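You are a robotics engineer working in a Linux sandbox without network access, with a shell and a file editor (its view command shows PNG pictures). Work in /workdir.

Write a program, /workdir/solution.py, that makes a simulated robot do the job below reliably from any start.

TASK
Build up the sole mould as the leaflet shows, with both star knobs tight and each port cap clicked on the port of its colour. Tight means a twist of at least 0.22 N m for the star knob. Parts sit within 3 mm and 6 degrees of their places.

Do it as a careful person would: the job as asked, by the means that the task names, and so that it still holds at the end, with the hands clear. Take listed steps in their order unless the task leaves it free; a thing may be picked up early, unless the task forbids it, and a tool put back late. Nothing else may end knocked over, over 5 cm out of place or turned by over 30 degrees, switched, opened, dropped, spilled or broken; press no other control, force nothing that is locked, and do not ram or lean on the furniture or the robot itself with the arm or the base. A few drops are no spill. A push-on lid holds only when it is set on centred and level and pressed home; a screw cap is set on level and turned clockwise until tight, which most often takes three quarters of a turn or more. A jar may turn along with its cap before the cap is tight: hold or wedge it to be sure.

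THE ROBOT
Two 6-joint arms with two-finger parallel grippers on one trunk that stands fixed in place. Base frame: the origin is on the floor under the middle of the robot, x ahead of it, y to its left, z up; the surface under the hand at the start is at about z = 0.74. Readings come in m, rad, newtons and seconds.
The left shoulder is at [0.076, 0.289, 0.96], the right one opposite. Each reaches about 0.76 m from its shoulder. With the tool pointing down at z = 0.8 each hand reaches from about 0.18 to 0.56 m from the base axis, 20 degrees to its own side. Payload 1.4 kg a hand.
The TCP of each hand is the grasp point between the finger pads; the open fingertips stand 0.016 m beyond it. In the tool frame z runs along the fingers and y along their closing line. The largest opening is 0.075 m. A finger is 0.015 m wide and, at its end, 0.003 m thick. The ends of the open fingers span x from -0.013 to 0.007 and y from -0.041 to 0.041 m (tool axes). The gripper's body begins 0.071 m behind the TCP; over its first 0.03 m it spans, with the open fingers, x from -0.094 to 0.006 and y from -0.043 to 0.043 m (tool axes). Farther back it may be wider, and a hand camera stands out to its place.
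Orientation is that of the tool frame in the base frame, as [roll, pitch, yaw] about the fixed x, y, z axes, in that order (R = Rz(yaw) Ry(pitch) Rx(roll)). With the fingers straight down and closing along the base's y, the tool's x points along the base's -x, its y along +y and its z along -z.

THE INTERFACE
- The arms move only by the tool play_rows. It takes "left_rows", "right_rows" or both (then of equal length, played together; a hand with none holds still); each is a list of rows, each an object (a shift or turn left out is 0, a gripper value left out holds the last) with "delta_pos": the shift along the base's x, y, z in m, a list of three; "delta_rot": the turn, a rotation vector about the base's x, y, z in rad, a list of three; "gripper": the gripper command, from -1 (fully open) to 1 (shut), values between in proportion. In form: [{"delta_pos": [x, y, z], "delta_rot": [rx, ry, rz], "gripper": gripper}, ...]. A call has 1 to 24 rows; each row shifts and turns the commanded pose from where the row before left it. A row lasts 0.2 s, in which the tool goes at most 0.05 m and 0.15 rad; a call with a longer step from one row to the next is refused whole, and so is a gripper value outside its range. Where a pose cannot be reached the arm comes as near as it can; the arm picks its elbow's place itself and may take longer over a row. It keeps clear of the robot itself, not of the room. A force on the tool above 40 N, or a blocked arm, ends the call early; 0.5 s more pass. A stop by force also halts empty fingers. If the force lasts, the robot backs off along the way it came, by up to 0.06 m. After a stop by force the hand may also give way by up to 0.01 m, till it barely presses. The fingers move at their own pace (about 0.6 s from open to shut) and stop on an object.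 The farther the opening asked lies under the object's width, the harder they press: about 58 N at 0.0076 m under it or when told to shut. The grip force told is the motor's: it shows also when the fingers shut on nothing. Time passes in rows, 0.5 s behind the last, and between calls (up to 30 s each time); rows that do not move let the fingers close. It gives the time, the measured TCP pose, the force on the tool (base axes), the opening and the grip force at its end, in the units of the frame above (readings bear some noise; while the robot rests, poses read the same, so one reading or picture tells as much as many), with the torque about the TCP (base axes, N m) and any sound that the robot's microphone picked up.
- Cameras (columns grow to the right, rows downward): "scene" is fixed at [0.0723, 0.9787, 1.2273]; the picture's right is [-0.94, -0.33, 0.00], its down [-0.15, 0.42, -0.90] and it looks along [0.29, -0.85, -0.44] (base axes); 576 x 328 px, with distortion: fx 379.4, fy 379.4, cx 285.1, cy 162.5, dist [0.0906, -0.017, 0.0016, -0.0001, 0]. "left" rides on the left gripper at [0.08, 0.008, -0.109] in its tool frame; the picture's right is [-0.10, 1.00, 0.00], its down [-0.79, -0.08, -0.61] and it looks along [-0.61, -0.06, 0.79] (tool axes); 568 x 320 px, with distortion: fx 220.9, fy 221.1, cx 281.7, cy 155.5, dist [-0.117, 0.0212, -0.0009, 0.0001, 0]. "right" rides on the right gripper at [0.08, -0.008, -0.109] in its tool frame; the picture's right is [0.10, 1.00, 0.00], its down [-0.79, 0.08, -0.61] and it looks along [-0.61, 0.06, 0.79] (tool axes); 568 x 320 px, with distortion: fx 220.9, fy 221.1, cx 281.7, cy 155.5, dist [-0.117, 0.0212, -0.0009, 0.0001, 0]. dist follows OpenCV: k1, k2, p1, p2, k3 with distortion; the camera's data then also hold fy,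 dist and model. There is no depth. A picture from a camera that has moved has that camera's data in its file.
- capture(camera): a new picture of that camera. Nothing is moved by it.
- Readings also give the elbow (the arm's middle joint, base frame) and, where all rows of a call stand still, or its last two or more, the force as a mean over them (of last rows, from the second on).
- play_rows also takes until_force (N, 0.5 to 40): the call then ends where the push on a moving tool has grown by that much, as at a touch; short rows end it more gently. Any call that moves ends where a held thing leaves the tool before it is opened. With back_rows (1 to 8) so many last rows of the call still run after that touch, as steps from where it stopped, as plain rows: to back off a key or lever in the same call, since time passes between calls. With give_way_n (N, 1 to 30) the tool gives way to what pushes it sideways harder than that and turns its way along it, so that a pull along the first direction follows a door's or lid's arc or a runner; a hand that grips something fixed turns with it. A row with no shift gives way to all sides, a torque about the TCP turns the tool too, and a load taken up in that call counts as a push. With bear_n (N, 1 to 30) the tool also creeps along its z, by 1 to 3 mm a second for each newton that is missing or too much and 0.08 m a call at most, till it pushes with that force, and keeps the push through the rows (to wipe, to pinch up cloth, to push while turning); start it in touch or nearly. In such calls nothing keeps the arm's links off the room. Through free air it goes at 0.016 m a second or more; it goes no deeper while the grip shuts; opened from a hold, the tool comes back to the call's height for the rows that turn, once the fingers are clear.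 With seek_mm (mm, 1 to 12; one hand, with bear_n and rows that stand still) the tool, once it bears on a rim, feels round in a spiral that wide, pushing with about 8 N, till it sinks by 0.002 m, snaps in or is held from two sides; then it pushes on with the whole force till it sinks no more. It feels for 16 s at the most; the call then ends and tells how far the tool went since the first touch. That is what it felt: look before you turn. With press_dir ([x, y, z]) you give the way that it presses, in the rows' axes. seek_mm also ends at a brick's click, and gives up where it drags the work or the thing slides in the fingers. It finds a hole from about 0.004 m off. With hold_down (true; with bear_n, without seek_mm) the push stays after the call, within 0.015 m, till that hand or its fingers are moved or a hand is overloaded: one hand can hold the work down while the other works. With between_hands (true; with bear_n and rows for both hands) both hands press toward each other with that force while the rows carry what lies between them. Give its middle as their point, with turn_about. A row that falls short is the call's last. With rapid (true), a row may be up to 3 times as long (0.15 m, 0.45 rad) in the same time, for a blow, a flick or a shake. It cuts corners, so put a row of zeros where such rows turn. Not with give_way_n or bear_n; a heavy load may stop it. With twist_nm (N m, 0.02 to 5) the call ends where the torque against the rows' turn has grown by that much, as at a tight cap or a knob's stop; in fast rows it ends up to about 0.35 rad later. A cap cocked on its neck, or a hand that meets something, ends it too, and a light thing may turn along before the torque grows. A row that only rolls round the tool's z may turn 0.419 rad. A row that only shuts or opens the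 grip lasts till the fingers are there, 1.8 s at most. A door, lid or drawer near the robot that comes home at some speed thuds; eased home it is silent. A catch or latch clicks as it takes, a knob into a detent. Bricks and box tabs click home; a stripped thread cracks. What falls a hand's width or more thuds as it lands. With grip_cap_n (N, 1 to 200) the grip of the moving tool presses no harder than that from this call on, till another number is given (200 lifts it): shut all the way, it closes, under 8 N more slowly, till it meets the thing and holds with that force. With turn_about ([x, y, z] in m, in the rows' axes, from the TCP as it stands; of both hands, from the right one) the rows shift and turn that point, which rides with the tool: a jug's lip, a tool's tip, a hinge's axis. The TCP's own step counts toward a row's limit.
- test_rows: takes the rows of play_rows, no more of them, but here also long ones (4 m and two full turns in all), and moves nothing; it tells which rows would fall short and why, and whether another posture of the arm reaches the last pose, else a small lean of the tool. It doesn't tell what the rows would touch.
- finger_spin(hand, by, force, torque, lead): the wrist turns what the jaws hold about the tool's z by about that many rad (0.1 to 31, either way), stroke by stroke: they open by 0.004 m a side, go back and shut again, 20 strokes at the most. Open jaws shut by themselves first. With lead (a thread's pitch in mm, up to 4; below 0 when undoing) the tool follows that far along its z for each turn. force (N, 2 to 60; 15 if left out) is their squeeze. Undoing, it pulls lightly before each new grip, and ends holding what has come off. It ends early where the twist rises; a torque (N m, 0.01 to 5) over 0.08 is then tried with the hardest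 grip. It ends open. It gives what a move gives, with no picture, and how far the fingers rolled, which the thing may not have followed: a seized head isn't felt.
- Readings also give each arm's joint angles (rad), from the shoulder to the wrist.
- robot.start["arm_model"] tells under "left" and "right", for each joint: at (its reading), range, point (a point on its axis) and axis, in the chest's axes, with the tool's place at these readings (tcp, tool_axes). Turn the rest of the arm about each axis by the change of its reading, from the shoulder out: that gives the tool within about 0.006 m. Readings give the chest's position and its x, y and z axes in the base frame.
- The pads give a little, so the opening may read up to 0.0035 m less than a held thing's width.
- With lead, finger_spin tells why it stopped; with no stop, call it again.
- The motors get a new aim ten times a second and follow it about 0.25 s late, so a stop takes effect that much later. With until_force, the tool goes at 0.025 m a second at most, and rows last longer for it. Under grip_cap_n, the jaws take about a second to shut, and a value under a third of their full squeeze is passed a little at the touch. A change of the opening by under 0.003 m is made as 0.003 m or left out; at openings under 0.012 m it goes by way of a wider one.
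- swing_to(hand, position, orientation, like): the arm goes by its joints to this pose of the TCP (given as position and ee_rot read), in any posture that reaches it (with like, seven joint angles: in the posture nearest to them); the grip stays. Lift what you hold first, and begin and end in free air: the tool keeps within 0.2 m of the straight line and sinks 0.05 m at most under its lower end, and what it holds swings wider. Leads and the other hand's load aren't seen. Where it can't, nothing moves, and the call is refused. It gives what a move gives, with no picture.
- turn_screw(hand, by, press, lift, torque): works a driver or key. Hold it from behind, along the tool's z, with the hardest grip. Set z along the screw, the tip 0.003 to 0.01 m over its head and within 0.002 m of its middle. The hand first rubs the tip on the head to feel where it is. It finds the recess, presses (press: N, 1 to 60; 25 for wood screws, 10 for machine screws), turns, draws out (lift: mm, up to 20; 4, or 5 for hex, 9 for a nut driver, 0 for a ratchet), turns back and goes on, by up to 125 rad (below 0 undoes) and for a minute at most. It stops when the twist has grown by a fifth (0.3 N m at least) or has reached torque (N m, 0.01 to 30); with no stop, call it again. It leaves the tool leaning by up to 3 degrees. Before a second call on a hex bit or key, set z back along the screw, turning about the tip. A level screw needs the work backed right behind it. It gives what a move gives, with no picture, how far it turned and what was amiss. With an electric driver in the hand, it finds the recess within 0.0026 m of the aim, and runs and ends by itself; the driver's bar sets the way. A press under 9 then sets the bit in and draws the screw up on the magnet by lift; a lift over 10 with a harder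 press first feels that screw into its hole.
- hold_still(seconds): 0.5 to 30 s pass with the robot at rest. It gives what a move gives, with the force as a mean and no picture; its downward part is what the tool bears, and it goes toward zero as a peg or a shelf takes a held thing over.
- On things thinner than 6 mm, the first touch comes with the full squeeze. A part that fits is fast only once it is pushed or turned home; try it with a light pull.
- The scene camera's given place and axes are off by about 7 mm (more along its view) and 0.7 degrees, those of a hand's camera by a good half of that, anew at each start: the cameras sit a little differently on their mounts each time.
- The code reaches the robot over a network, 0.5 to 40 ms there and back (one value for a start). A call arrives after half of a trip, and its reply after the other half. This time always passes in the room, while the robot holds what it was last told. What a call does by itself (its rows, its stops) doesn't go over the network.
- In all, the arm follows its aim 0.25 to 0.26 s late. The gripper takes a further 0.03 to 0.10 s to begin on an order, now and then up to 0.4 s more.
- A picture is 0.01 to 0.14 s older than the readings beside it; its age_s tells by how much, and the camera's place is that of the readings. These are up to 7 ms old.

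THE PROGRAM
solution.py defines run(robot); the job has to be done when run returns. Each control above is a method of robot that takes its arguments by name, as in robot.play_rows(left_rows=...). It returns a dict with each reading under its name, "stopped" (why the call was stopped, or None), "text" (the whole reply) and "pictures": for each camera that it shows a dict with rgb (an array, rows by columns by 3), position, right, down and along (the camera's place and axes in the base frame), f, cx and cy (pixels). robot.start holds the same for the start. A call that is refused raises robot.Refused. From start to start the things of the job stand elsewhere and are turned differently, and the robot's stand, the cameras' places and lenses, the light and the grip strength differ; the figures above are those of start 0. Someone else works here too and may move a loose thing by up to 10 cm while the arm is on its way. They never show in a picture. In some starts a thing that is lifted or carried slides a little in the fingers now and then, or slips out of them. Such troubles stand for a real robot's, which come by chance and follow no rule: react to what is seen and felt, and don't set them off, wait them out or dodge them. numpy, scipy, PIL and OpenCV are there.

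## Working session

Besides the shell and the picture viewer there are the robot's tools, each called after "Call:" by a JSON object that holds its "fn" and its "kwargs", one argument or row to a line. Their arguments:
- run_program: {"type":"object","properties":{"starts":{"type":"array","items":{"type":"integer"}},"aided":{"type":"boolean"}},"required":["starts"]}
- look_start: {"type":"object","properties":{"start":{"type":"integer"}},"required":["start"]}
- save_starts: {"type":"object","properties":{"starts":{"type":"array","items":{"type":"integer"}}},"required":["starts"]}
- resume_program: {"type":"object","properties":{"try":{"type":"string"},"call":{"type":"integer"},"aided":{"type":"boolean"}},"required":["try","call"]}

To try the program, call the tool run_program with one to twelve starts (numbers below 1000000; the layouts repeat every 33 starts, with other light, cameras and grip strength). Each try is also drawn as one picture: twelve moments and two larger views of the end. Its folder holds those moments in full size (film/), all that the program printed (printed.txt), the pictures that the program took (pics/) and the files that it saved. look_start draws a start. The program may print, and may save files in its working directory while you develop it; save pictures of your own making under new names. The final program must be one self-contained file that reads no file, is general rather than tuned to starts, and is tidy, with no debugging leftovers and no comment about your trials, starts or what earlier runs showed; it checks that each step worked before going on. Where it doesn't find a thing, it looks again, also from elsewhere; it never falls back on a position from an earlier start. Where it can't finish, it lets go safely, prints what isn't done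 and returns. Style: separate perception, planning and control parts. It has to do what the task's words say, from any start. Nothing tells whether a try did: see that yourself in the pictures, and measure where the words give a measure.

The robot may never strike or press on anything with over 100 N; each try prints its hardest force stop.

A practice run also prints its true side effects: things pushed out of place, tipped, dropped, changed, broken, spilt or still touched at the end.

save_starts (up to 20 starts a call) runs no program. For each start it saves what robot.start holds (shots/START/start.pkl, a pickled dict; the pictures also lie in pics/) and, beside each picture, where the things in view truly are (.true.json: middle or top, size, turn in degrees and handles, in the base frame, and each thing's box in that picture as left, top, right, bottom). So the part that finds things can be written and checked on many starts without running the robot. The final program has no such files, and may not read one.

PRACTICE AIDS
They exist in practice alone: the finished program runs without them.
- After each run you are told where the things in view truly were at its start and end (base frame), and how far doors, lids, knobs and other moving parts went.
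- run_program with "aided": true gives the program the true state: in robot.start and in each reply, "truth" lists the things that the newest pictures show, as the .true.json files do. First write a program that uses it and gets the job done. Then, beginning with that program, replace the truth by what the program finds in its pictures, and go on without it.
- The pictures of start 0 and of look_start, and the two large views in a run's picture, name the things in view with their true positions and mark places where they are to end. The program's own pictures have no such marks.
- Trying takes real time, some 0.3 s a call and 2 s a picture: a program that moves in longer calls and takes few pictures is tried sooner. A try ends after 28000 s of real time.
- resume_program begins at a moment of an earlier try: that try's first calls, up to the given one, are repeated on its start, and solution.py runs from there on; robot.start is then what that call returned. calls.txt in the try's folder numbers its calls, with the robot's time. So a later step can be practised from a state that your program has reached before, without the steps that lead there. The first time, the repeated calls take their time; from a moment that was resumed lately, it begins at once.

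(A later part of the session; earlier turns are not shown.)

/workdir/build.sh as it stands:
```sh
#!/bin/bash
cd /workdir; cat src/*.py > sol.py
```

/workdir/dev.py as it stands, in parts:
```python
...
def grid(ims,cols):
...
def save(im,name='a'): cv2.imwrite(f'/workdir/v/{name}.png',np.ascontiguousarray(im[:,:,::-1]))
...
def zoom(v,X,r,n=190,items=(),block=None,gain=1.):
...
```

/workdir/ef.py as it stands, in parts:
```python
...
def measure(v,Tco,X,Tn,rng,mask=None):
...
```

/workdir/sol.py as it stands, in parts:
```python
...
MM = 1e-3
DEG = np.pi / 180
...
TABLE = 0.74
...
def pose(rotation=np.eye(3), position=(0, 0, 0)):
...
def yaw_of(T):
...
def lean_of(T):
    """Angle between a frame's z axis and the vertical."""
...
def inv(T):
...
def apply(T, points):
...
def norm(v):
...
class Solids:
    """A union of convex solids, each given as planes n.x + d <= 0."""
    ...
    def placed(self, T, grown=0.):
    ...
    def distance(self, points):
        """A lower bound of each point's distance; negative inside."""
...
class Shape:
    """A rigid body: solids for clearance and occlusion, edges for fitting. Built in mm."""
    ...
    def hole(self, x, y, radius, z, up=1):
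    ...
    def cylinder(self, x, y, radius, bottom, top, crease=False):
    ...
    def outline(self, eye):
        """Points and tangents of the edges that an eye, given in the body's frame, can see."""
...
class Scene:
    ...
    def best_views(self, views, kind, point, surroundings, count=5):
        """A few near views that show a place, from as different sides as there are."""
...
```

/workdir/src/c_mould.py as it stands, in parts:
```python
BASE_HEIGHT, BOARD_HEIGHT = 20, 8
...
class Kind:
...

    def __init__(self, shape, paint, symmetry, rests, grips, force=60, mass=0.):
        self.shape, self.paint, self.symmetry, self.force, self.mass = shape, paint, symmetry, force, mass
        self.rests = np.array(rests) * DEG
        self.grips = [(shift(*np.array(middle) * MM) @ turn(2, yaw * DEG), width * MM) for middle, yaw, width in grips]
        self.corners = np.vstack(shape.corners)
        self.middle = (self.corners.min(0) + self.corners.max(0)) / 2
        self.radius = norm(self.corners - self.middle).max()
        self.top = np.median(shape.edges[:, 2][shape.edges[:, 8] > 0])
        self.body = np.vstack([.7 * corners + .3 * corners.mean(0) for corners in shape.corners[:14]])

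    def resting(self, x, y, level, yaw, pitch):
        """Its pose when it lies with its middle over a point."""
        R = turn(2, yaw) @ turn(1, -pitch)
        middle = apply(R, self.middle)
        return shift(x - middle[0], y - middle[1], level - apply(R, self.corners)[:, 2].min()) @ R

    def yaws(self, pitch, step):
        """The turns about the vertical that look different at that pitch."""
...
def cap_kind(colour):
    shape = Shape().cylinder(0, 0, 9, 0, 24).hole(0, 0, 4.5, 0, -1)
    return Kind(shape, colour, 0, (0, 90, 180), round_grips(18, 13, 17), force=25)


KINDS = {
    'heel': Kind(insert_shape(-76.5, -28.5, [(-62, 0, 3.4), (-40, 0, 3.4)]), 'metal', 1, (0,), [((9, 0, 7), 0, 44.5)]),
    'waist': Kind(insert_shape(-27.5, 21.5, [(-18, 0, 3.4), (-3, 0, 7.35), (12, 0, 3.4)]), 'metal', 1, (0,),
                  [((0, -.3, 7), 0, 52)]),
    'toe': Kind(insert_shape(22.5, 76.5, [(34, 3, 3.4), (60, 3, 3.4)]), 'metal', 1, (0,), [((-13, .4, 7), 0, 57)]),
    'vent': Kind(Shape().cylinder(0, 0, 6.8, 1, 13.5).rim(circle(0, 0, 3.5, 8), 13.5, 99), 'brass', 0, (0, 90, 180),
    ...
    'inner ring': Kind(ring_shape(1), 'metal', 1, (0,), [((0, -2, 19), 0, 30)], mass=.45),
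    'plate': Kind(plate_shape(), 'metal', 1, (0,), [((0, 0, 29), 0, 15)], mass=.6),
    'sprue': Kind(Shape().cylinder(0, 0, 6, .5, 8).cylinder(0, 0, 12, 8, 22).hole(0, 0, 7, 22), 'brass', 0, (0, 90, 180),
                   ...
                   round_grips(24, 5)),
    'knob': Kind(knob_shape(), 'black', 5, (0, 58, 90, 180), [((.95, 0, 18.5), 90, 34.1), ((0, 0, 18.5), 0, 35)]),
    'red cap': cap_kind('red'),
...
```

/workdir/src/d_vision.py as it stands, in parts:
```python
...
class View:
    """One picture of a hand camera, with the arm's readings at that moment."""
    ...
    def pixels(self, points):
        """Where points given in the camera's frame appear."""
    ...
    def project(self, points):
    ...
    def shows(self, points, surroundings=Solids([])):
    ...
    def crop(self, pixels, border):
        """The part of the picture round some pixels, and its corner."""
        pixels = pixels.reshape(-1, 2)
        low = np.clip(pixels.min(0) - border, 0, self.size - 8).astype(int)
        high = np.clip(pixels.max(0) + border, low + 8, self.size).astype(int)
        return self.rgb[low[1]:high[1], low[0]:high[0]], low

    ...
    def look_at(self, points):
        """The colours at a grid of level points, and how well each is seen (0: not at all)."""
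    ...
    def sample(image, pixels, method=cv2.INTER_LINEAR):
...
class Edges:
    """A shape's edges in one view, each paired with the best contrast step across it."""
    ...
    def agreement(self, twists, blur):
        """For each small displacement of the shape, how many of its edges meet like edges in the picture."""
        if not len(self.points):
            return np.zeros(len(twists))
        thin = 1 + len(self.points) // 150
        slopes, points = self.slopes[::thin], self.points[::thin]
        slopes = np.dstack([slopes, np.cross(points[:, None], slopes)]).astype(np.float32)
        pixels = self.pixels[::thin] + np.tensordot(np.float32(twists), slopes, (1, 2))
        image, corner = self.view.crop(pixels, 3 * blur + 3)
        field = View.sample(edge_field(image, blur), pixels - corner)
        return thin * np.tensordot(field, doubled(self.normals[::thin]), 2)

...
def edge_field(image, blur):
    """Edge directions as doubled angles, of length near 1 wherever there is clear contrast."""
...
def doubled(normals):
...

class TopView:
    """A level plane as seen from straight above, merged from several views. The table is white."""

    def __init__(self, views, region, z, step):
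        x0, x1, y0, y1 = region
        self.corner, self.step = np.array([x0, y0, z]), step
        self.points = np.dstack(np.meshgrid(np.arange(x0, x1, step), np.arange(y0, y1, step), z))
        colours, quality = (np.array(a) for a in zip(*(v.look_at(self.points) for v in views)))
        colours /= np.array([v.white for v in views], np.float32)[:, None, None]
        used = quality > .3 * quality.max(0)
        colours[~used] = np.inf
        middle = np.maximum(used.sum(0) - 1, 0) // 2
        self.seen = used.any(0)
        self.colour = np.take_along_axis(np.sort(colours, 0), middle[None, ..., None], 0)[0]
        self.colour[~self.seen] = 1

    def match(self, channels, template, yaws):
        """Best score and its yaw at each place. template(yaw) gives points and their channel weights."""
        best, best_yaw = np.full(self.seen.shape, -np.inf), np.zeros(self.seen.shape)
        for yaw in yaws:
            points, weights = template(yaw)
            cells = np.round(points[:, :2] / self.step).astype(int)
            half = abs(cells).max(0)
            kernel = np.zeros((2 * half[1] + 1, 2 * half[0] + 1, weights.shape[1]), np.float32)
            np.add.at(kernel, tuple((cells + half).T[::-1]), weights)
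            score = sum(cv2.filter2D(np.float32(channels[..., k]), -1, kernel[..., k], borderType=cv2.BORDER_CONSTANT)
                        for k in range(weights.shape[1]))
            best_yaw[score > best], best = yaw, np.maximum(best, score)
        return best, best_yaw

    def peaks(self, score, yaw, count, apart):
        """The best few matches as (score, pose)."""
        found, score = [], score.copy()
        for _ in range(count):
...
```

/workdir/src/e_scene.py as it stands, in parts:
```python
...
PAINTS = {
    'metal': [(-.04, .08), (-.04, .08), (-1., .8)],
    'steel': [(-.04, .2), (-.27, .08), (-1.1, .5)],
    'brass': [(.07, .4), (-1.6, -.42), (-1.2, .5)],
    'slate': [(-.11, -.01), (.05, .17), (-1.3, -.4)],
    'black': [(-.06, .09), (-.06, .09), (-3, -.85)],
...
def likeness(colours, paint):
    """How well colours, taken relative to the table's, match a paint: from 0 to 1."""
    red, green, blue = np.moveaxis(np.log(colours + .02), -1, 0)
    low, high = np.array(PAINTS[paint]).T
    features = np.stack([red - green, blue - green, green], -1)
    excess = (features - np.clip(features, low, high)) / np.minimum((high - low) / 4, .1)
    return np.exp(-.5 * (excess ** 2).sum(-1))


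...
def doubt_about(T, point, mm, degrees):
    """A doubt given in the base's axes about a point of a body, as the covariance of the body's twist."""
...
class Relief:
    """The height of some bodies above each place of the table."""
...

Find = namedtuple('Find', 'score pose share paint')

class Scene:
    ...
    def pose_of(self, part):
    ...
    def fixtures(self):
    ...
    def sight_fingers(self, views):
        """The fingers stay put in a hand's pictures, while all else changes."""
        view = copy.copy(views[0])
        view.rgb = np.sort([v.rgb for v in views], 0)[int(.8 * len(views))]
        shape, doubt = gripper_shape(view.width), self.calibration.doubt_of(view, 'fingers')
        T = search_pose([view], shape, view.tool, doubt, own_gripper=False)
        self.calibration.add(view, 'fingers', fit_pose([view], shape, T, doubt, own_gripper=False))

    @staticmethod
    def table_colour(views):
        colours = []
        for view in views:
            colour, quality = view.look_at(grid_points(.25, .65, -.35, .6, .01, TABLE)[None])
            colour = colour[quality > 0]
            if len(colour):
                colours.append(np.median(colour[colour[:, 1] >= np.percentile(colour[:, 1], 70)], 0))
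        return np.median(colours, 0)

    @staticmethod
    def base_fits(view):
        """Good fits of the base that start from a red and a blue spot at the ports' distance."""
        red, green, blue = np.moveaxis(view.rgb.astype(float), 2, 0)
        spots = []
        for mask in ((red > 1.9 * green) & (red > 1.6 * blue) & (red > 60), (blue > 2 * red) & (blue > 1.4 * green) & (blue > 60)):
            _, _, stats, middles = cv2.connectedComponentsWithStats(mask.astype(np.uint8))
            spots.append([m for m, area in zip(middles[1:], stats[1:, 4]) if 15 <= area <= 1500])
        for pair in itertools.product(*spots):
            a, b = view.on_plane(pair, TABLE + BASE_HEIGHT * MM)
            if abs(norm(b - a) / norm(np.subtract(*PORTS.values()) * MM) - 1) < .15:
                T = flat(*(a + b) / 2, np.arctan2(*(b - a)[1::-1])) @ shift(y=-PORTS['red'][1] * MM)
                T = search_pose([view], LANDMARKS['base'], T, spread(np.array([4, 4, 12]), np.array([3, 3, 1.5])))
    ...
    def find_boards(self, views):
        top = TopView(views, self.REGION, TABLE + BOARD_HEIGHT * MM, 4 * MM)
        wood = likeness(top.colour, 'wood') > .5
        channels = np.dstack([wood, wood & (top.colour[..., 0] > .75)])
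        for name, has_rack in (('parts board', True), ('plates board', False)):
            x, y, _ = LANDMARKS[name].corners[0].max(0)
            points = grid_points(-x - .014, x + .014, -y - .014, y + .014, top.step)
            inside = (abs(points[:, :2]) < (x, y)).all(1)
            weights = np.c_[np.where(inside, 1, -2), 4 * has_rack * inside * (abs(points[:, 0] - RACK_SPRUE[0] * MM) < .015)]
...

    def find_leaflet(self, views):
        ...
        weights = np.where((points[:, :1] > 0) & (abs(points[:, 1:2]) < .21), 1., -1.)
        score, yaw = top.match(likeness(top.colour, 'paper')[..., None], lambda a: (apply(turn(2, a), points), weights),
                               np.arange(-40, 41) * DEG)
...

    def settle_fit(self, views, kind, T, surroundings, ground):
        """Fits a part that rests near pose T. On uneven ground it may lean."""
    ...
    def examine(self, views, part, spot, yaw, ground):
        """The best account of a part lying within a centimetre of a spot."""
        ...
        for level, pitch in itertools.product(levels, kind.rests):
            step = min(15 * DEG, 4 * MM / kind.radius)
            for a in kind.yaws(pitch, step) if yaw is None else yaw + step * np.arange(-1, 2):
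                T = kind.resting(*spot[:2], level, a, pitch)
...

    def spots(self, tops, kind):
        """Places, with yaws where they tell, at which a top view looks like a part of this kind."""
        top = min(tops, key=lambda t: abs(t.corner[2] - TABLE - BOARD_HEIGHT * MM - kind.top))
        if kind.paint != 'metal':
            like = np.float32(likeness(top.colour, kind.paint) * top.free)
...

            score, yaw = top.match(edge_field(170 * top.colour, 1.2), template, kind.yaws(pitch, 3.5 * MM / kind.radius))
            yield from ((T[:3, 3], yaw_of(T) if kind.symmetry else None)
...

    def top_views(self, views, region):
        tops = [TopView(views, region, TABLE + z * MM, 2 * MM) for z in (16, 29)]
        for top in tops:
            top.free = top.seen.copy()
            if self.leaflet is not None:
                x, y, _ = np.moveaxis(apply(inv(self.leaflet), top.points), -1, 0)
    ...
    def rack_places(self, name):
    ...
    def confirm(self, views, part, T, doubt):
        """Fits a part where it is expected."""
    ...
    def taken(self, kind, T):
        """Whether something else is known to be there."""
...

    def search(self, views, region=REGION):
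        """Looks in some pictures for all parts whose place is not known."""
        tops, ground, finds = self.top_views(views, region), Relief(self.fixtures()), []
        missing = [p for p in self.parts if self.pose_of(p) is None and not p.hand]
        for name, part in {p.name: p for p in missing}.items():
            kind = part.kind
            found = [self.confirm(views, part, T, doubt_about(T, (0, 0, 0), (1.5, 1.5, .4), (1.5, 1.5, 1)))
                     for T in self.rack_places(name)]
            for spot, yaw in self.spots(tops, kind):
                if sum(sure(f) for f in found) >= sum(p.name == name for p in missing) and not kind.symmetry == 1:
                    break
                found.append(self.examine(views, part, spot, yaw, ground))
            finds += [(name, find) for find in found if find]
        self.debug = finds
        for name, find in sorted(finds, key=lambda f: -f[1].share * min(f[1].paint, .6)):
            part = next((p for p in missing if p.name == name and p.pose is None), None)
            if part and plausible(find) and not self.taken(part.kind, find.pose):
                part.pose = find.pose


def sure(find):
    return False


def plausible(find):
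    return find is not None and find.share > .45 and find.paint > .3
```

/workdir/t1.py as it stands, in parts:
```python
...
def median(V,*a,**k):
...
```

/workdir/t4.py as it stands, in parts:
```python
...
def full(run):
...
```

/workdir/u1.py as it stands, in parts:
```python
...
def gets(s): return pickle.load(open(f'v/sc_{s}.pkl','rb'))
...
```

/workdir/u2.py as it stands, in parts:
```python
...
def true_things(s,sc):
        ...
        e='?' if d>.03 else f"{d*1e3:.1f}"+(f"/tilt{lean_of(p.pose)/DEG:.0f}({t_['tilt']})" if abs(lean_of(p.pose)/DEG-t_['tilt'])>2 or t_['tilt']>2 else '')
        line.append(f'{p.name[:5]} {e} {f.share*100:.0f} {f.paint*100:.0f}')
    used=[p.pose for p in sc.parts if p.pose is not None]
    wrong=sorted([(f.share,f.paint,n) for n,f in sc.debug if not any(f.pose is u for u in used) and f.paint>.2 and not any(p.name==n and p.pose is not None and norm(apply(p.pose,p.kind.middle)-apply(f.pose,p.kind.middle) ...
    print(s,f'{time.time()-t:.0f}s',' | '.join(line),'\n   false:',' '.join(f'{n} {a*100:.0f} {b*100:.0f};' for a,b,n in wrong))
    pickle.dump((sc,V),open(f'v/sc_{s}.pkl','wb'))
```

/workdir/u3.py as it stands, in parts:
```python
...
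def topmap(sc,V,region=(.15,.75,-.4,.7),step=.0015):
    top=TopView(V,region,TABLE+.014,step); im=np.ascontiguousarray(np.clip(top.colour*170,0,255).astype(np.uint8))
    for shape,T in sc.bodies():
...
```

```bash
cd /workdir; python - <<'E'
s=open('src/d_vision.py').read()
s=s.replace("""        pixels = pixels.reshape(-1, 2)
        low = np.clip(pixels.min(0) - border, 0, self.size - 8).astype(int)
        high = np.clip(pixels.max(0) + border, low + 8, self.size).astype(int)
""","""        x, y, width, height = cv2.boundingRect(np.float32(pixels.reshape(-1, 2)))
        low = np.clip((x - border, y - border), 0, self.size - 8).astype(int)
        high = np.clip((x + width + border, y + height + border), low + 8, self.size).astype(int)
""")
s=s.replace("""        pixels = self.pixels[::thin] + np.tensordot(np.float32(twists), slopes, (1, 2))""","""        pixels = np.float32(self.pixels[::thin]) + np.tensordot(np.float32(twists), slopes, (1, 2))""")
s=s.replace("field = View.sample(edge_field(image, blur), pixels - corner)","field = View.sample(edge_field(image, blur), pixels - np.float32(corner))")
s=s.replace("return thin * np.tensordot(field, doubled(self.normals[::thin]), 2)","return thin * np.tensordot(field, np.float32(doubled(self.normals[::thin])), 2)")
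open('src/d_vision.py','w').write(s)
s=open('src/e_scene.py').read()
s=s.replace("""        top = min(tops, key=lambda t: abs(t.corner[2] - TABLE - BOARD_HEIGHT * MM - kind.top))
""","""        top = tops[int(kind.radius > .05)]
""")
s=s.replace("tops = [TopView(views, region, TABLE + z * MM, 2 * MM) for z in (16, 29)]","tops = [TopView(views, region, TABLE + z * MM, step * MM) for z, step in ((17, 2), (29, 3.5))]")
s=s.replace("kind.yaws(pitch, 3.5 * MM / kind.radius))","kind.yaws(pitch, 2 * top.step / kind.radius))")
s=s.replace("""            step = min(15 * DEG, 4 * MM / kind.radius)
""","""            step = min(18 * DEG, 4 * MM / kind.radius)
""")
s=s.replace("""def sure(find):
    return False""","""def sure(find):
    return find is not None and find.share > (.8 if find.paint > 2 else .7) and find.paint > .5""")
s=s.replace("""                if sum(sure(f) for f in found) >= sum(p.name == name for p in missing) and not kind.symmetry == 1:
                    break
""","""                if sum(f is not None and f.share > (.88 if kind.symmetry == 1 else .62) and f.paint > .5 and f.contrast > .4 for f in found) >= sum(p.name == name for p in missing):
                    break
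                if any(f and f.share > .55 and norm(apply(f.pose, kind.middle) - spot) < .015 and yaw is None for f in found):
                    continue
""")
s=s.replace("Find = namedtuple('Find', 'score pose share paint')","Find = namedtuple('Find', 'score pose share paint contrast')")
a=s.index("    @staticmethod\n    def judge"); b=s.index("    def settle_fit")
s=s[:a]+'''    @staticmethod
    def judge(views, kind, fit, surroundings):
        """Rates a fit by its edges, by the colour within them and by how that colour ends at them."""
        points, inner, steps = apply(fit.pose, kind.body), [[0]], [[0]]
        for view in views:
            def like(pixels):
                return likeness(view.sample(view.rgb, pixels[None])[0] / view.white, kind.paint) if len(pixels) else np.zeros(0)

            edges = Edges(view, kind.shape, fit.pose, view.blockers + surroundings)
            inner.append(like(view.project(points[view.shows(points, view.blockers + surroundings)])))
            steps.append(abs(like(edges.pixels + 2 * edges.normals) - like(edges.pixels - 2 * edges.normals)))
        paint, contrast = np.concatenate(inner).mean(), np.concatenate(steps).mean()
        return Find((fit.hits - .4 * fit.edges) * paint, fit.pose, fit.hits / max(fit.edges, 12), paint, contrast)

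'''+s[b:]
s=s.replace("key=lambda f: -f[1].share * min(f[1].paint, .6))","key=lambda f: -f[1].share * min(f[1].paint, .6) * (1 + f[1].contrast))")
open('src/e_scene.py','w').write(s)
s=open('src/c_mould.py').read()
s=s.replace("""        self.top = np.median(shape.edges[:, 2][shape.edges[:, 8] > 0])
""","")
s=s.replace("Shape().cylinder(0, 0, 9, 0, 24).hole(0, 0, 4.5, 0, -1)\n    return Kind","Shape().cylinder(0, 0, 8.5, 0, 23.5).hole(0, 0, 4.5, 0, -1)\n    return Kind")
open('src/c_mould.py','w').write(s)
s=open('u2.py').read()
s=s.replace("{f.share*100:.0f} {f.paint*100:.0f}')","{f.share*100:.0f} {f.paint*100:.0f} {f.contrast*100:.0f}')").replace("[(f.share,f.paint,n)","[(f.share,f.paint,f.contrast,n)").replace("{b*100:.0f};' for a,b,n in wrong","{b*100:.0f} {c*100:.0f};' for a,b,c,n in wrong")
open('u2.py','w').write(s)
E
./build.sh; export OMP_NUM_THREADS=1 OPENBLAS_NUM_THREADS=1; (python u2.py - 2 6 23 29 & python u2.py - 17 26 31 32; wait)
```

```text
17 16s heel 1.5 100 97 89 | waist 1.1 100 97 84 | toe 1.1 100 99 89 | vent ? 64 81 48 | pin 1.0 87 98 1 | pin 1.5 84 98 0 | pin ? 60 93 42 | pin 1.0 84 98 1 | outer 1.0 100 97 84 | inner 1.0 99 87 81 | plate 2.5 89 58 54 | sprue 7.6/tilt90(90) 60 95 75 | colla 0.8 86 90 91 | colla 1.4 68 84 64 | knob ? 80 88 80 | knob MISSING | red c ? 62 99 95 | blue  ? 54 93 82 
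   false: pin 73 98 4; pin 59 51 45; pin 57 22 51; pin 55 49 51; pin 50 98 8;
2 14s heel MISSING | waist 2.6 96 99 92 | toe 3.6 92 96 46 | vent 2.1 89 94 60 | pin ? 59 96 54 | pin ? 68 96 24 | pin 2.9 79 98 2 | pin ? 57 55 50 | outer 1.9 100 96 80 | inner 2.0 100 84 88 | plate 2.9 90 57 70 | sprue 3.2 74 99 71 | colla 1.8 89 95 91 | colla ? 68 54 56 | knob 1.8 73 97 89 | knob ? 66 92 83 | red c ? 58 99 92 | blue  ? 73 97 82 
   false: pin 72 98 3; pin 72 98 3; pin 64 98 3; pin 59 50 57; pin 59 51 51;
6 16s heel 1.4 89 99 43 | waist 1.7 99 99 77 | toe 1.6 94 99 66 | vent 1.5 64 76 70 | pin ? 88 47 46 | pin 3.8 74 89 3 | pin 1.1 72 90 4 | pin 3.9 68 98 1 | outer 2.1 98 99 55 | inner 2.5 100 86 72 | plate 2.1 81 80 41 | sprue 1.1/tilt90(90) 56 98 44 | colla 0.7 78 95 84 | colla 1.6 74 90 70 | knob ? 79 84 82 | knob 1.3 57 94 67 | red c ? 73 82 82 | blue  ? 57 93 74 
   false: pin 62 98 0; pin 55 46 33; pin 54 75 26; pin 38 99 3; plate 20 88 17;
23 15s heel MISSING | waist 2.0 93 97 69 | toe 1.7 95 98 83 | vent 1.4/tilt180(180) 69 98 99 | pin ? 74 49 58 | pin 2.1 80 98 7 | pin 1.3 79 98 5 | pin ? 63 51 45 | outer 3.1 99 95 85 | inner 2.9 99 85 91 | plate 2.4 84 64 76 | sprue 2.6 75 99 49 | colla 1.5 96 97 80 | colla ? 69 91 76 | knob 2.6 65 93 84 | knob ? 53 93 70 | red c ? 88 98 96 | blue  ? 62 93 85 
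   false: pin 71 98 5; pin 71 98 5; pin 65 43 63; pin 63 41 62; pin 62 44 59;
29 15s heel 1.7 98 99 69 | waist 2.3 97 99 89 | toe 2.6 92 98 94 | vent 2.1 75 95 69 | pin ? 88 90 2 | pin ? 61 87 39 | pin ? 58 58 47 | pin ? 57 91 36 | outer 1.7 96 95 70 | inner 1.5 100 90 92 | plate 2.7 86 65 71 | sprue 2.6 86 100 48 | colla 2.9 90 96 95 | colla 1.6/tilt41(40) 93 91 79 | knob 1.1 71 98 91 | knob ? 66 97 93 | red c ? 54 99 85 | blue  ? 61 94 88 
   false: pin 73 98 2; pin 73 98 1; outer ring 73 86 77; pin 67 98 6; pin 65 98 4;Traceback (most recent call last):
  File "/workdir/u2.py", line 8, in <module>
    sc,V=gets(s); sc.parts=[Part(k) for k in ALL]; t=time.time(); sc.search(V); tt=true_things(s,sc); line=[]
         ~~~~^^^
  File "/workdir/u1.py", line 10, in gets
    def gets(s): return pickle.load(open(f'v/sc_{s}.pkl','rb'))
                        ~~~~~~~~~~~^^^^^^^^^^^^^^^^^^^^^^^^^^^^
TypeError: Find.__new__() missing 1 required positional argument: 'contrast'
```

```bash
cd /workdir; export OMP_NUM_THREADS=1 OPENBLAS_NUM_THREADS=1; sed -i "s/^def gets(s).*/def gets(s): return pickle.load(open(f'v\/sc_{s}.pkl','rb'))/" u1.py; python u1.py 26 >/dev/null; cat > m14.py <<'E'
from u2 import *
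ims=[]
for s,nm in ((2,'heel'),(23,'heel'),(17,'knob'),(17,'sprue'),(17,'vent')):
    sc,V=gets(s); k=KINDS[nm]
    for n,X,t in true_things(s,sc):
        if n!=nm or (t['tilt']<3 and nm!='vent'): continue
        print(s,nm,X*1e3,t['tilt'],t['foot_top_z'],[(round(norm(apply(f.pose,k.middle)-X)*1e3),round(f.share,2),round(f.paint,2),round(lean_of(f.pose)/DEG)) for n,f in sc.debug if n==nm])
        F=sorted([f for n,f in sc.debug if n==nm],key=lambda f:norm(apply(f.pose,k.middle)-X)); W=sc.best_views(V,k,X,Solids([]),4)
        ims+=[zoom(v,X,k.radius*1.5,160,[(k.shape,F[0].pose)]*j,gain=1.3) for v in W for j in (0,1)]
save(grid(ims,8))
E
python m14.py
```

```text
2 heel [242.2 -45.3 752. ] 15 [0.738, 0.766] [(242, np.float64(0.27), np.float64(0.99), 0), (513, np.float64(0.4), np.float64(0.1), 12), (351, np.float64(0.49), np.float64(0.0), 0), (689, np.float64(0.38), np.float64(0.42), 0)]
23 heel [ 245.6 -100.   752. ] 14 [0.739, 0.764] [(354, np.float64(0.47), np.float64(0.0), 0), (495, np.float64(0.28), np.float64(0.15), 0), (254, np.float64(0.26), np.float64(0.99), 0), (149, np.float64(0.49), np.float64(0.95), 0)]
17 knob [541.8  -8.6 756. ] 90 [0.736, 0.777] [(150, np.float64(0.8), np.float64(0.88), 0)]
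17 sprue [ 656.1 -253.4  752. ] 90 [0.738, 0.766] [(61, np.float64(0.22), np.float64(0.26), 1), (8, np.float64(0.6), np.float64(0.95), 90), (11, np.float64(0.46), np.float64(0.81), 90), (338, np.float64(0.46), np.float64(0.43), 180)]
17 vent [423.9  -6.8 747. ] 0 [0.74, 0.753] [(341, np.float64(0.49), np.float64(0.96), 90), (331, np.float64(0.64), np.float64(0.81), 107)]
```

View /workdir/v/a.png

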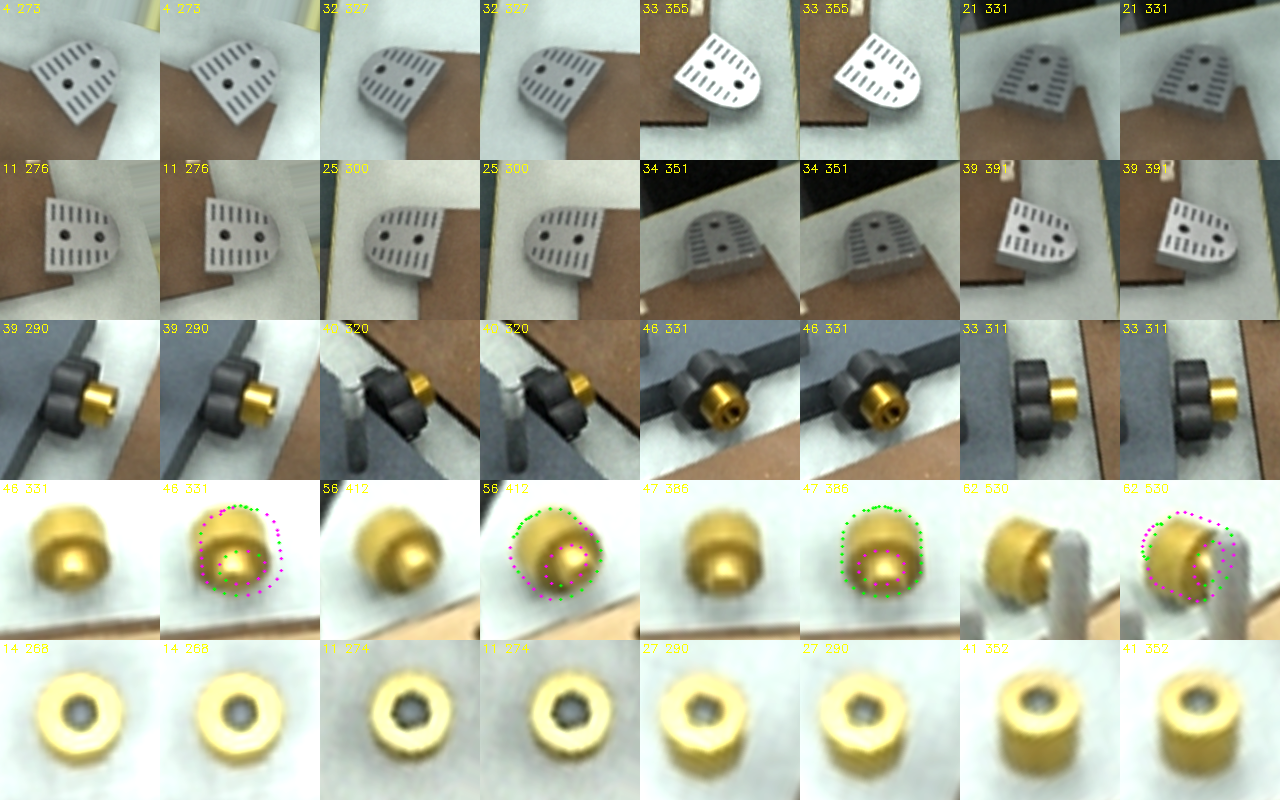

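```bash
cd /workdir; export OMP_NUM_THREADS=1 OPENBLAS_NUM_THREADS=1; python - <<'E'
s=open('src/d_vision.py').read()
a=s.index("class TopView"); b=s.index("    def match(")
s=s[:a]+'''class TopView:
    """A level plane as seen from straight above, in several views. Colours are relative to the table's."""

    def __init__(self, views, region, z, step):
        x0, x1, y0, y1 = region
        self.corner, self.step = np.array([x0, y0, z]), step
        self.points = np.dstack(np.meshgrid(np.arange(x0, x1, step), np.arange(y0, y1, step), z))
        looks = [(np.uint8(colour), np.float32(quality)) for colour, quality in (v.look_at(self.points) for v in views)]
        best = np.max([quality for _, quality in looks], 0)
        self.seen, self.layers = best > 0, []
        for view, (colour, quality) in zip(views, looks):
            weight = cv2.erode(quality * (quality > .25 * best), np.ones((3, 3)))
            x, y, width, height = cv2.boundingRect(np.uint8(weight > 0))
            if min(width, height) > 4:
                window = np.s_[y:y + height, x:x + width]
                self.layers.append((window, colour[window].copy(), np.float32(view.white), weight[window][..., None].copy()))

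    def mean(self, measure, channels=1):
        """The mean over the views of something that is measured in a colour picture."""
        total, weights = np.zeros((*self.seen.shape, channels), np.float32), np.full((*self.seen.shape, 1), 1e-9, np.float32)
        for window, colour, white, weight in self.layers:
            total[window] += weight * np.atleast_3d(measure(colour / white))
            weights[window] += weight
        return total / weights

'''+s[b:]
open('src/d_vision.py','w').write(s)

s=open('src/e_scene.py').read()
s=s.replace("""        wood = likeness(top.colour, 'wood') > .5
        channels = np.dstack([wood, wood & (top.colour[..., 0] > .75)])
""","""        channels = top.mean(lambda c: likeness(c, 'wood')[..., None] * (c[..., :1] > (0, .75)), 2)
""")
s=s.replace("top.match(likeness(top.colour, 'paper')[..., None], lambda","top.match(top.mean(lambda c: likeness(c, 'paper')), lambda")
s=s.replace("""    red, green, blue = np.moveaxis(np.log(colours + .02), -1, 0)
    low, high = np.array(PAINTS[paint]).T
    features = np.stack([red - green, blue - green, green], -1)
    excess = (features - np.clip(features, low, high)) / np.minimum((high - low) / 4, .1)
    return np.exp(-.5 * (excess ** 2).sum(-1))
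""","""    red, green, blue = np.moveaxis(np.log(colours + .02), -1, 0)
    return np.exp(-.5 * sum(((value - np.clip(value, low, high)) / min((high - low) / 4, .1)) ** 2
                            for value, (low, high) in zip((red - green, blue - green, green), PAINTS[paint])))
""")
a=s.index("    def spots("); b=s.index("    def top_views")
s=s[:a]+'''    @staticmethod
    def spots(top, kind):
        """Places, with yaws where they tell, at which a top view looks like a part of this kind."""
        like = top.mean(lambda colours: likeness(colours, kind.paint))
        if kind.paint not in ('metal', 'steel'):
            response = (cv2.GaussianBlur(like, (0, 0), 2) - cv2.GaussianBlur(like, (0, 0), 9)) * top.free
            yield from ((T[:3, 3], None) for score, T in top.peaks(response, 0 * response, 6, .02) if score > .12)
        if kind.paint in ('metal', 'steel', 'slate'):
            pitch = np.pi / 2 * (kind.paint == 'steel')

            def template(yaw):
                T = kind.resting(0, 0, 0, yaw, pitch)
                points, tangents = kind.shape.outline(apply(inv(T), (0, 0, 1)))
                edges = np.c_[-doubled((tangents @ T[:3, :3].T)[:, :2]), np.zeros(len(points))] / len(points)
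                inner = np.r_[kind.slotted * doubled(T[None, :2, 0])[0], .3] / len(kind.body)
                return apply(T, np.vstack([points, kind.body])), np.vstack([edges, np.tile(inner, (len(kind.body), 1))])

            score, yaw = top.match(np.dstack([top.field, like]), template, kind.yaws(pitch, 2 * top.step / kind.radius))
            yield from ((T[:3, 3], yaw_of(T) if kind.symmetry else None)
                        for score, T in top.peaks(score * top.free, yaw, 5, .02) if score > .4)

'''+s[b:]
s=s.replace("""            top.free = top.seen.copy()
""","""            top.free, top.field = top.seen.copy(), top.mean(lambda colours: edge_field(170 * colours, 1.2), 2)
""")
a=s.index("    def search(")
s=s[:a]+'''    def search(self, views, region=REGION):
        """Looks in some pictures for all parts whose place is not known, for the large ones first."""
        tops, ground = self.top_views(views, region), Relief(self.fixtures())
        self.debug = []
        for name, kind in sorted(KINDS.items(), key=lambda item: -np.ptp(item[1].corners[:, :2])):
            missing = [p for p in self.parts if p.name == name and self.pose_of(p) is None and not p.hand]
            if missing:
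                self.assign(missing, [self.confirm(views, missing[0], T, doubt_about(T, (0, 0, 0), (1.5, 1.5, .4), (1.5, 1.5, 1)))
                                      for T in self.rack_places(name)])
            if missing:
                top = tops[int(kind.radius > .05)]
                spots = self.spots(top, kind)
                self.assign(missing, [self.examine(views, missing[0], spot, yaw, ground) for spot, yaw in spots])
            for part in self.parts:
                if part.name == name and part.pose is not None:
                    for top in tops:
                        near = norm(top.points - apply(part.pose, kind.middle)) < kind.radius + .02
                        top.free[near] &= kind.shape.solids.placed(part.pose).distance(top.points[near] * (1, 1, 0) + apply(part.pose, kind.middle) * (0, 0, 1)) > 3 * MM

    def assign(self, missing, finds):
        """Gives the best finds to the missing parts of a kind, and takes those off the list."""
        self.debug += [(missing[0].name, f) for f in finds if f]
        for find in sorted(filter(None, finds), key=lambda find: -find.share * min(find.paint, .7) * (1 + find.contrast)):
            if missing and missing[0].kind.accepts(find) and not self.taken(missing[0].kind, find.pose):
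                missing.pop().pose = find.pose
'''
open('src/e_scene.py','w').write(s)

s=open('src/c_mould.py').read()
s=s.replace("""grips, force=60, mass=0.):
        self.shape, self.paint, self.symmetry, self.force, self.mass = shape, paint, symmetry, force, mass
""","""grips, force=60, mass=0., slotted=False, painted=slice(None)):
        self.shape, self.paint, self.symmetry, self.force, self.mass = shape, paint, symmetry, force, mass
        self.slotted = slotted
""")
s=s.replace("for corners in shape.corners[:14]])","for corners in shape.corners[painted]])")
s=s.replace("""    def resting(self""","""    def accepts(self, find):
        return find.paint > .4 and find.share > (.8 if self.paint == 'metal' else .48)

    def resting(self""")
s=s.replace("0, 44.5)]),","0, 44.5)], slotted=True),").replace("0, 52)]),","0, 52)], slotted=True),").replace("0, 57)]),","0, 57)], slotted=True),")
s=s.replace("0, 15)], mass=.6)","0, 15)], mass=.6, painted=slice(2))").replace("((0, 0, 18.5), 0, 35)]),","((0, 0, 18.5), 0, 35)],\n                 painted=slice(1, None)),")
open('src/c_mould.py','w').write(s)
s=open('u3.py').read()
s=s.replace("top.colour*170","top.mean(lambda c:c,3)*170")
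open('u3.py','w').write(s)
E
./build.sh; (python u1.py 2 6 23 29 0 5| cut -c1-90; python u2.py - 2 6 23 29 0 5) & (python u1.py 17 26 31 32 15 18| cut -c1-90; python u2.py - 17 26 31 32 15 18); wait
```

```text
2 27 (68, array([ 7.2, 15.5, 31. ])) leaflet (array([600., 176.]), -3) 8
6 27 (61, array([ 5.8, 17.5, 36.8])) leaflet (array([712., 172.]), -2) 8
23 27 (58, array([ 6.5, 13.6, 38. ])) leaflet (array([608.,  40.]), 0) 8
29 27 (65, array([ 7. , 11.6, 21.1])) leaflet (array([552.,  84.]), 11) 7
0 41 (77, array([ 6.3, 11.2, 27.1])) leaflet (array([620., 240.]), -5) 10
5 66 (147, array([10.6, 19. , 48.4])) leaflet (array([624.,  64.]), 0) 15
17 27 (62, array([ 7.3, 16.3, 44.7])) leaflet (array([708., 160.]), 4) 8
26 27 (72, array([ 6.5, 15.8, 27.6])) leaflet (array([656., 172.]), -6) 7
31 27 (56, array([ 6.9, 15.9, 37.1])) leaflet (array([700., 276.]), -2) 7
32 27 (69, array([ 9.4, 15.6, 26.4])) leaflet (array([604., 192.]), -4) 7
15 66 (131, array([ 7. , 13.4, 30.4])) leaflet (array([656.,  64.]), 1) 15
18 66 (152, array([ 8.8, 15.3, 27.7])) leaflet (array([616., 112.]), -4) 16
2 19s heel MISSING | waist 2.6 96 99 92 | toe 3.6 92 96 47 | vent 1.9 89 94 63 | pin 2.9 64 98 3 | pin 2.9 72 98 3 | pin 2.7 72 98 3 | pin 2.9 79 98 2 | outer 1.9 100 96 80 | inner 1.8 100 83 90 | plate 2.9 90 98 70 | sprue 3.2 74 99 71 | colla 3.0 87 97 95 | colla 1.8 91 95 91 | knob ? 66 93 83 | knob 0.9 73 98 89 | red c ? 58 99 93 | blue  ? 73 97 82 
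   false: outer ring 75 80 78; inner ring 75 53 62; collar 70 66 57; collar 61 85 87; collar 59 91 90;
6 24s heel MISSING | waist 1.8 100 99 77 | toe 1.2 94 99 65 | vent 1.4 68 76 68 | pin 1.0 65 98 0 | pin 4.0 69 98 0 | pin 3.6 72 89 3 | pin 1.1 71 90 4 | outer 2.3 98 99 55 | inner 2.7 100 87 69 | plate 2.1 93 98 43 | sprue 0.8/tilt90(90) 58 99 45 | colla ? 69 83 94 | colla 1.0 92 92 89 | knob 1.4 57 95 62 | knob ? 83 98 88 | red c ? 75 84 84 | blue  ? 59 93 74 
   false: collar 75 89 70; outer ring 75 84 68; inner ring 75 93 40; collar 74 90 70; collar 66 50 53;
23 20s heel MISSING | waist 2.2 93 97 70 | toe 1.9 96 98 84 | vent 1.5/tilt180(180) 75 98 98 | pin 1.9 71 98 5 | pin 1.7 71 98 4 | pin 1.4 77 98 6 | pin 2.0 82 98 7 | outer 3.1 99 95 85 | inner 3.2 99 82 93 | plate 2.8 87 99 76 | sprue 2.7 74 99 49 | colla ? 68 91 85 | colla 1.5 96 97 80 | knob ? 64 93 75 | knob 2.9 63 94 85 | red c ? 88 99 98 | blue  ? 62 93 81 
   false: collar 87 40 52; inner ring 76 48 73; outer ring 76 80 78; collar 63 98 81; collar 63 91 72;
29 19s heel MISSING | waist 2.3 97 99 89 | toe 2.6 92 98 94 | vent 2.2 80 91 64 | pin 1.9 65 98 4 | pin 2.7 67 98 6 | pin 2.7 73 98 1 | pin 2.2 73 98 2 | outer 1.7 96 95 70 | inner 1.5 100 90 92 | plate 2.7 86 99 71 | sprue 2.6 86 100 48 | colla 1.6/tilt41(40) 91 91 78 | colla 2.8 90 91 94 | knob ? 67 99 95 | knob 1.1 71 99 91 | red c ? 54 99 86 | blue  ? 64 93 87 
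   false: outer ring 73 86 77; collar 70 74 48; inner ring 69 54 56; collar 57 56 51; heel 51 96 30;
0 23s heel MISSING | waist 1.4 98 85 99 | toe 1.9 98 87 90 | vent 1.2 82 90 86 | pin 1.5 51 95 2 | pin 1.1 77 98 3 | pin 1.2 79 98 4 | pin 0.9 80 98 2 | outer 2.1 99 92 89 | inner 2.6 98 87 75 | plate 1.6 91 95 57 | sprue 1.3 87 97 50 | colla 1.2 86 61 66 | colla 1.4 88 81 86 | knob ? 80 94 59 | knob 0.3 80 91 67 | red c ? 56 79 66 | blue  ? 69 92 86 
   false: vent 73 53 75; collar 70 88 64; inner ring 69 70 66; outer ring 69 87 54; plate 49 92 27;
5 24s heel MISSING | waist 1.9 100 98 99 | toe 2.5 92 99 63 | vent 1.6 80 91 63 | pin 1.4 73 98 3 | pin 2.4 78 98 0 | pin 1.4 79 98 3 | pin 2.5 80 98 4 | outer 3.0 99 94 56 | inner 4.0 83 85 63 | plate MISSING | sprue 2.3 84 99 51 | colla 2.2 79 75 67 | colla 2.6/tilt22(24) 86 80 68 | knob 2.0 56 95 58 | knob ? 69 90 65 | red c ? 70 98 89 | blue  ? 72 88 73 
   false: inner ring 73 54 44; collar 66 37 23; collar 65 68 46; outer ring 62 81 52; plate 55 94 39;
17 21s heel MISSING | waist 1.1 100 97 84 | toe 1.1 100 99 89 | vent 1.1 70 80 78 | pin 0.6 72 98 4 | pin 1.2 85 98 0 | pin 1.6 85 98 0 | pin 1.1 87 98 1 | outer 1.9 100 97 84 | inner 1.8 97 87 83 | plate 2.9 90 99 56 | sprue 7.2/tilt90(90) 60 95 75 | colla ? 63 91 89 | colla 0.9 86 90 92 | knob MISSING | knob ? 81 89 79 | red c ? 63 99 96 | blue  ? 61 93 81 
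   false: inner ring 72 72 66; collar 69 47 50; vent 69 88 92; collar 69 38 39; outer ring 68 87 65;
26 22s heel MISSING | waist 1.0 100 99 82 | toe 0.8 100 99 87 | vent ? 72 96 90 | pin 1.0 65 98 2 | pin 1.9 66 98 2 | pin 1.3 66 98 2 | pin 1.3 79 98 2 | outer 2.1 95 97 49 | inner 1.8 100 83 85 | plate 1.7 90 99 67 | sprue 5.5/tilt0(180) 68 96 67 | colla 0.8 87 95 92 | colla 0.6 96 99 94 | knob 1.4/tilt90(90) 62 85 53 | knob ? 61 98 80 | red c ? 67 99 90 | blue  ? 73 88 79 
   false: inner ring 78 77 50; outer ring 77 79 72; collar 69 41 48; red cap 66 44 26; collar 64 83 74;
31 23s heel MISSING | waist 0.8 99 99 86 | toe 1.4 100 99 90 | vent 1.4 74 77 58 | pin 1.2 53 98 3 | pin 0.7 64 98 3 | pin 1.3 69 98 1 | pin 0.6 86 98 0 | outer 2.5 93 99 32 | inner 1.8 99 81 76 | plate 1.2 91 99 39 | sprue 1.5 57 94 41 | colla 1.0 70 94 85 | colla ? 75 95 74 | knob ? 73 98 72 | knob 1.3 76 93 68 | red c ? 52 99 81 | blue  ? 63 93 73 
   false: outer ring 74 80 66; inner ring 72 76 21; collar 65 78 60; red cap 63 46 9; knob 61 58 41;
32 23s heel 1.6 100 96 99 | waist 2.5 99 99 85 | toe 2.4 98 99 79 | vent 1.2 80 90 86 | pin 0.4 71 98 3 | pin 1.4 77 98 3 | pin 1.7 77 98 4 | pin 2.5 79 98 3 | outer 2.4/tilt3(4) 90 99 33 | inner 2.7 99 90 64 | plate 2.3 85 98 67 | sprue 2.7 86 98 44 | colla 1.3 79 98 92 | colla 2.3 80 99 92 | knob 2.9 70 97 79 | knob ? 76 96 82 | red c ? 73 99 91 | blue  ? 65 92 84 
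   false: inner ring 81 85 26; outer ring 75 86 58; vent 67 32 25; collar 63 91 78; outer ring 57 89 50;
15 23s heel MISSING | waist 0.4 99 99 80 | toe 0.8 83 99 67 | vent 1.3 62 91 52 | pin 1.0 67 98 4 | pin 0.8 69 98 2 | pin 0.5 77 98 1 | pin 0.7 81 98 1 | outer 1.4 98 95 58 | inner 1.6 97 83 69 | plate 1.9 92 99 51 | sprue 0.5/tilt90(90) 56 92 60 | colla 0.5 87 84 69 | colla 1.0 86 84 79 | knob 1.3 63 92 63 | knob ? 71 94 63 | red c ? 58 99 81 | blue  ? 71 90 62 
   false: outer ring 74 78 53; inner ring 65 36 59; collar 64 31 46; vent 59 25 35; collar 57 94 87;
18 22s heel MISSING | waist 2.6 100 98 94 | toe MISSING | vent 1.9 81 87 61 | pin 2.5 65 98 3 | pin 2.5 68 98 1 | pin 2.2 78 98 2 | pin 2.0 80 98 2 | outer 2.1 93 94 72 | inner 2.6 97 85 82 | plate 2.4 84 97 60 | sprue 2.8 80 89 58 | colla 2.4 78 91 90 | colla 1.9 82 94 95 | knob ? 78 96 77 | knob 2.2 76 98 85 | red c ? 52 99 87 | blue  ? 62 93 75 
   false: outer ring 74 81 63; collar 72 52 50; vent 67 33 24; inner ring 66 41 70; inner ring 64 96 29;
```

```bash
cd /workdir; export OMP_NUM_THREADS=1 OPENBLAS_NUM_THREADS=1; cat > m16.py <<'E'
from u2 import *
ims=[]
for s in (2,29):
    sc,V=gets(s); top=sc.top_views(V,(.14,.62,-.36,.2))[0]; f=top.field
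    hsv=np.dstack([(np.arctan2(f[...,1],f[...,0])/DEG%360)/2,np.full(f.shape[:2],255),np.clip(norm(f)*300,0,255)]).astype(np.uint8)
    a=cv2.cvtColor(hsv,cv2.COLOR_HSV2RGB); b=np.clip(top.mean(lambda c:c,3)*170,0,255).astype(np.uint8)
    om=top.match; R={}
    def spy(*a): R['s']=om(*a); return R['s']
    top.match=spy; sp=list(sc.spots(top,KINDS['heel'])); print([((p[:2]*1e3).round().tolist(),round(y/DEG)) for p,y in sp],[(x*1e3,t['yaw']) for n,x,t in true_things(s,sc) if n=='heel'],R['s'][0].max())
    c=np.dstack([np.clip(R['s'][0]*250,0,255)]*3).astype(np.uint8)
    ims+=[cv2.resize(np.rot90(i[::-1]),None,fx=1.5,fy=1.5) for i in (a,b,c)]
    print([(round(f.share,2),round(f.paint,2),(f.pose[:2,3]*1e3).round().tolist(),round(yaw_of(f.pose)/DEG)) for n,f in sc.debug if n=='heel'])
save(grid(ims,3))
E
python m16.py
```

```text
[([590.0, 48.0], 180), ([588.0, 20.0], 180), ([310.0, -142.0], -90), ([588.0, 0.0], 180), ([270.0, -242.0], -90)] [(array([242.2, -45.3, 752. ]), -32.0)] 0.8748979568481445
[]
[([578.0, -56.0], -166), ([582.0, -76.0], -166), ([256.0, -36.0], 55), ([586.0, -96.0], -166), ([574.0, -36.0], -166)] [(array([260.5, -31.9, 754. ]), 145.0)] 0.8877507448196411
[(np.float64(0.51), np.float64(0.96), [257.0, -33.0], 55)]
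```

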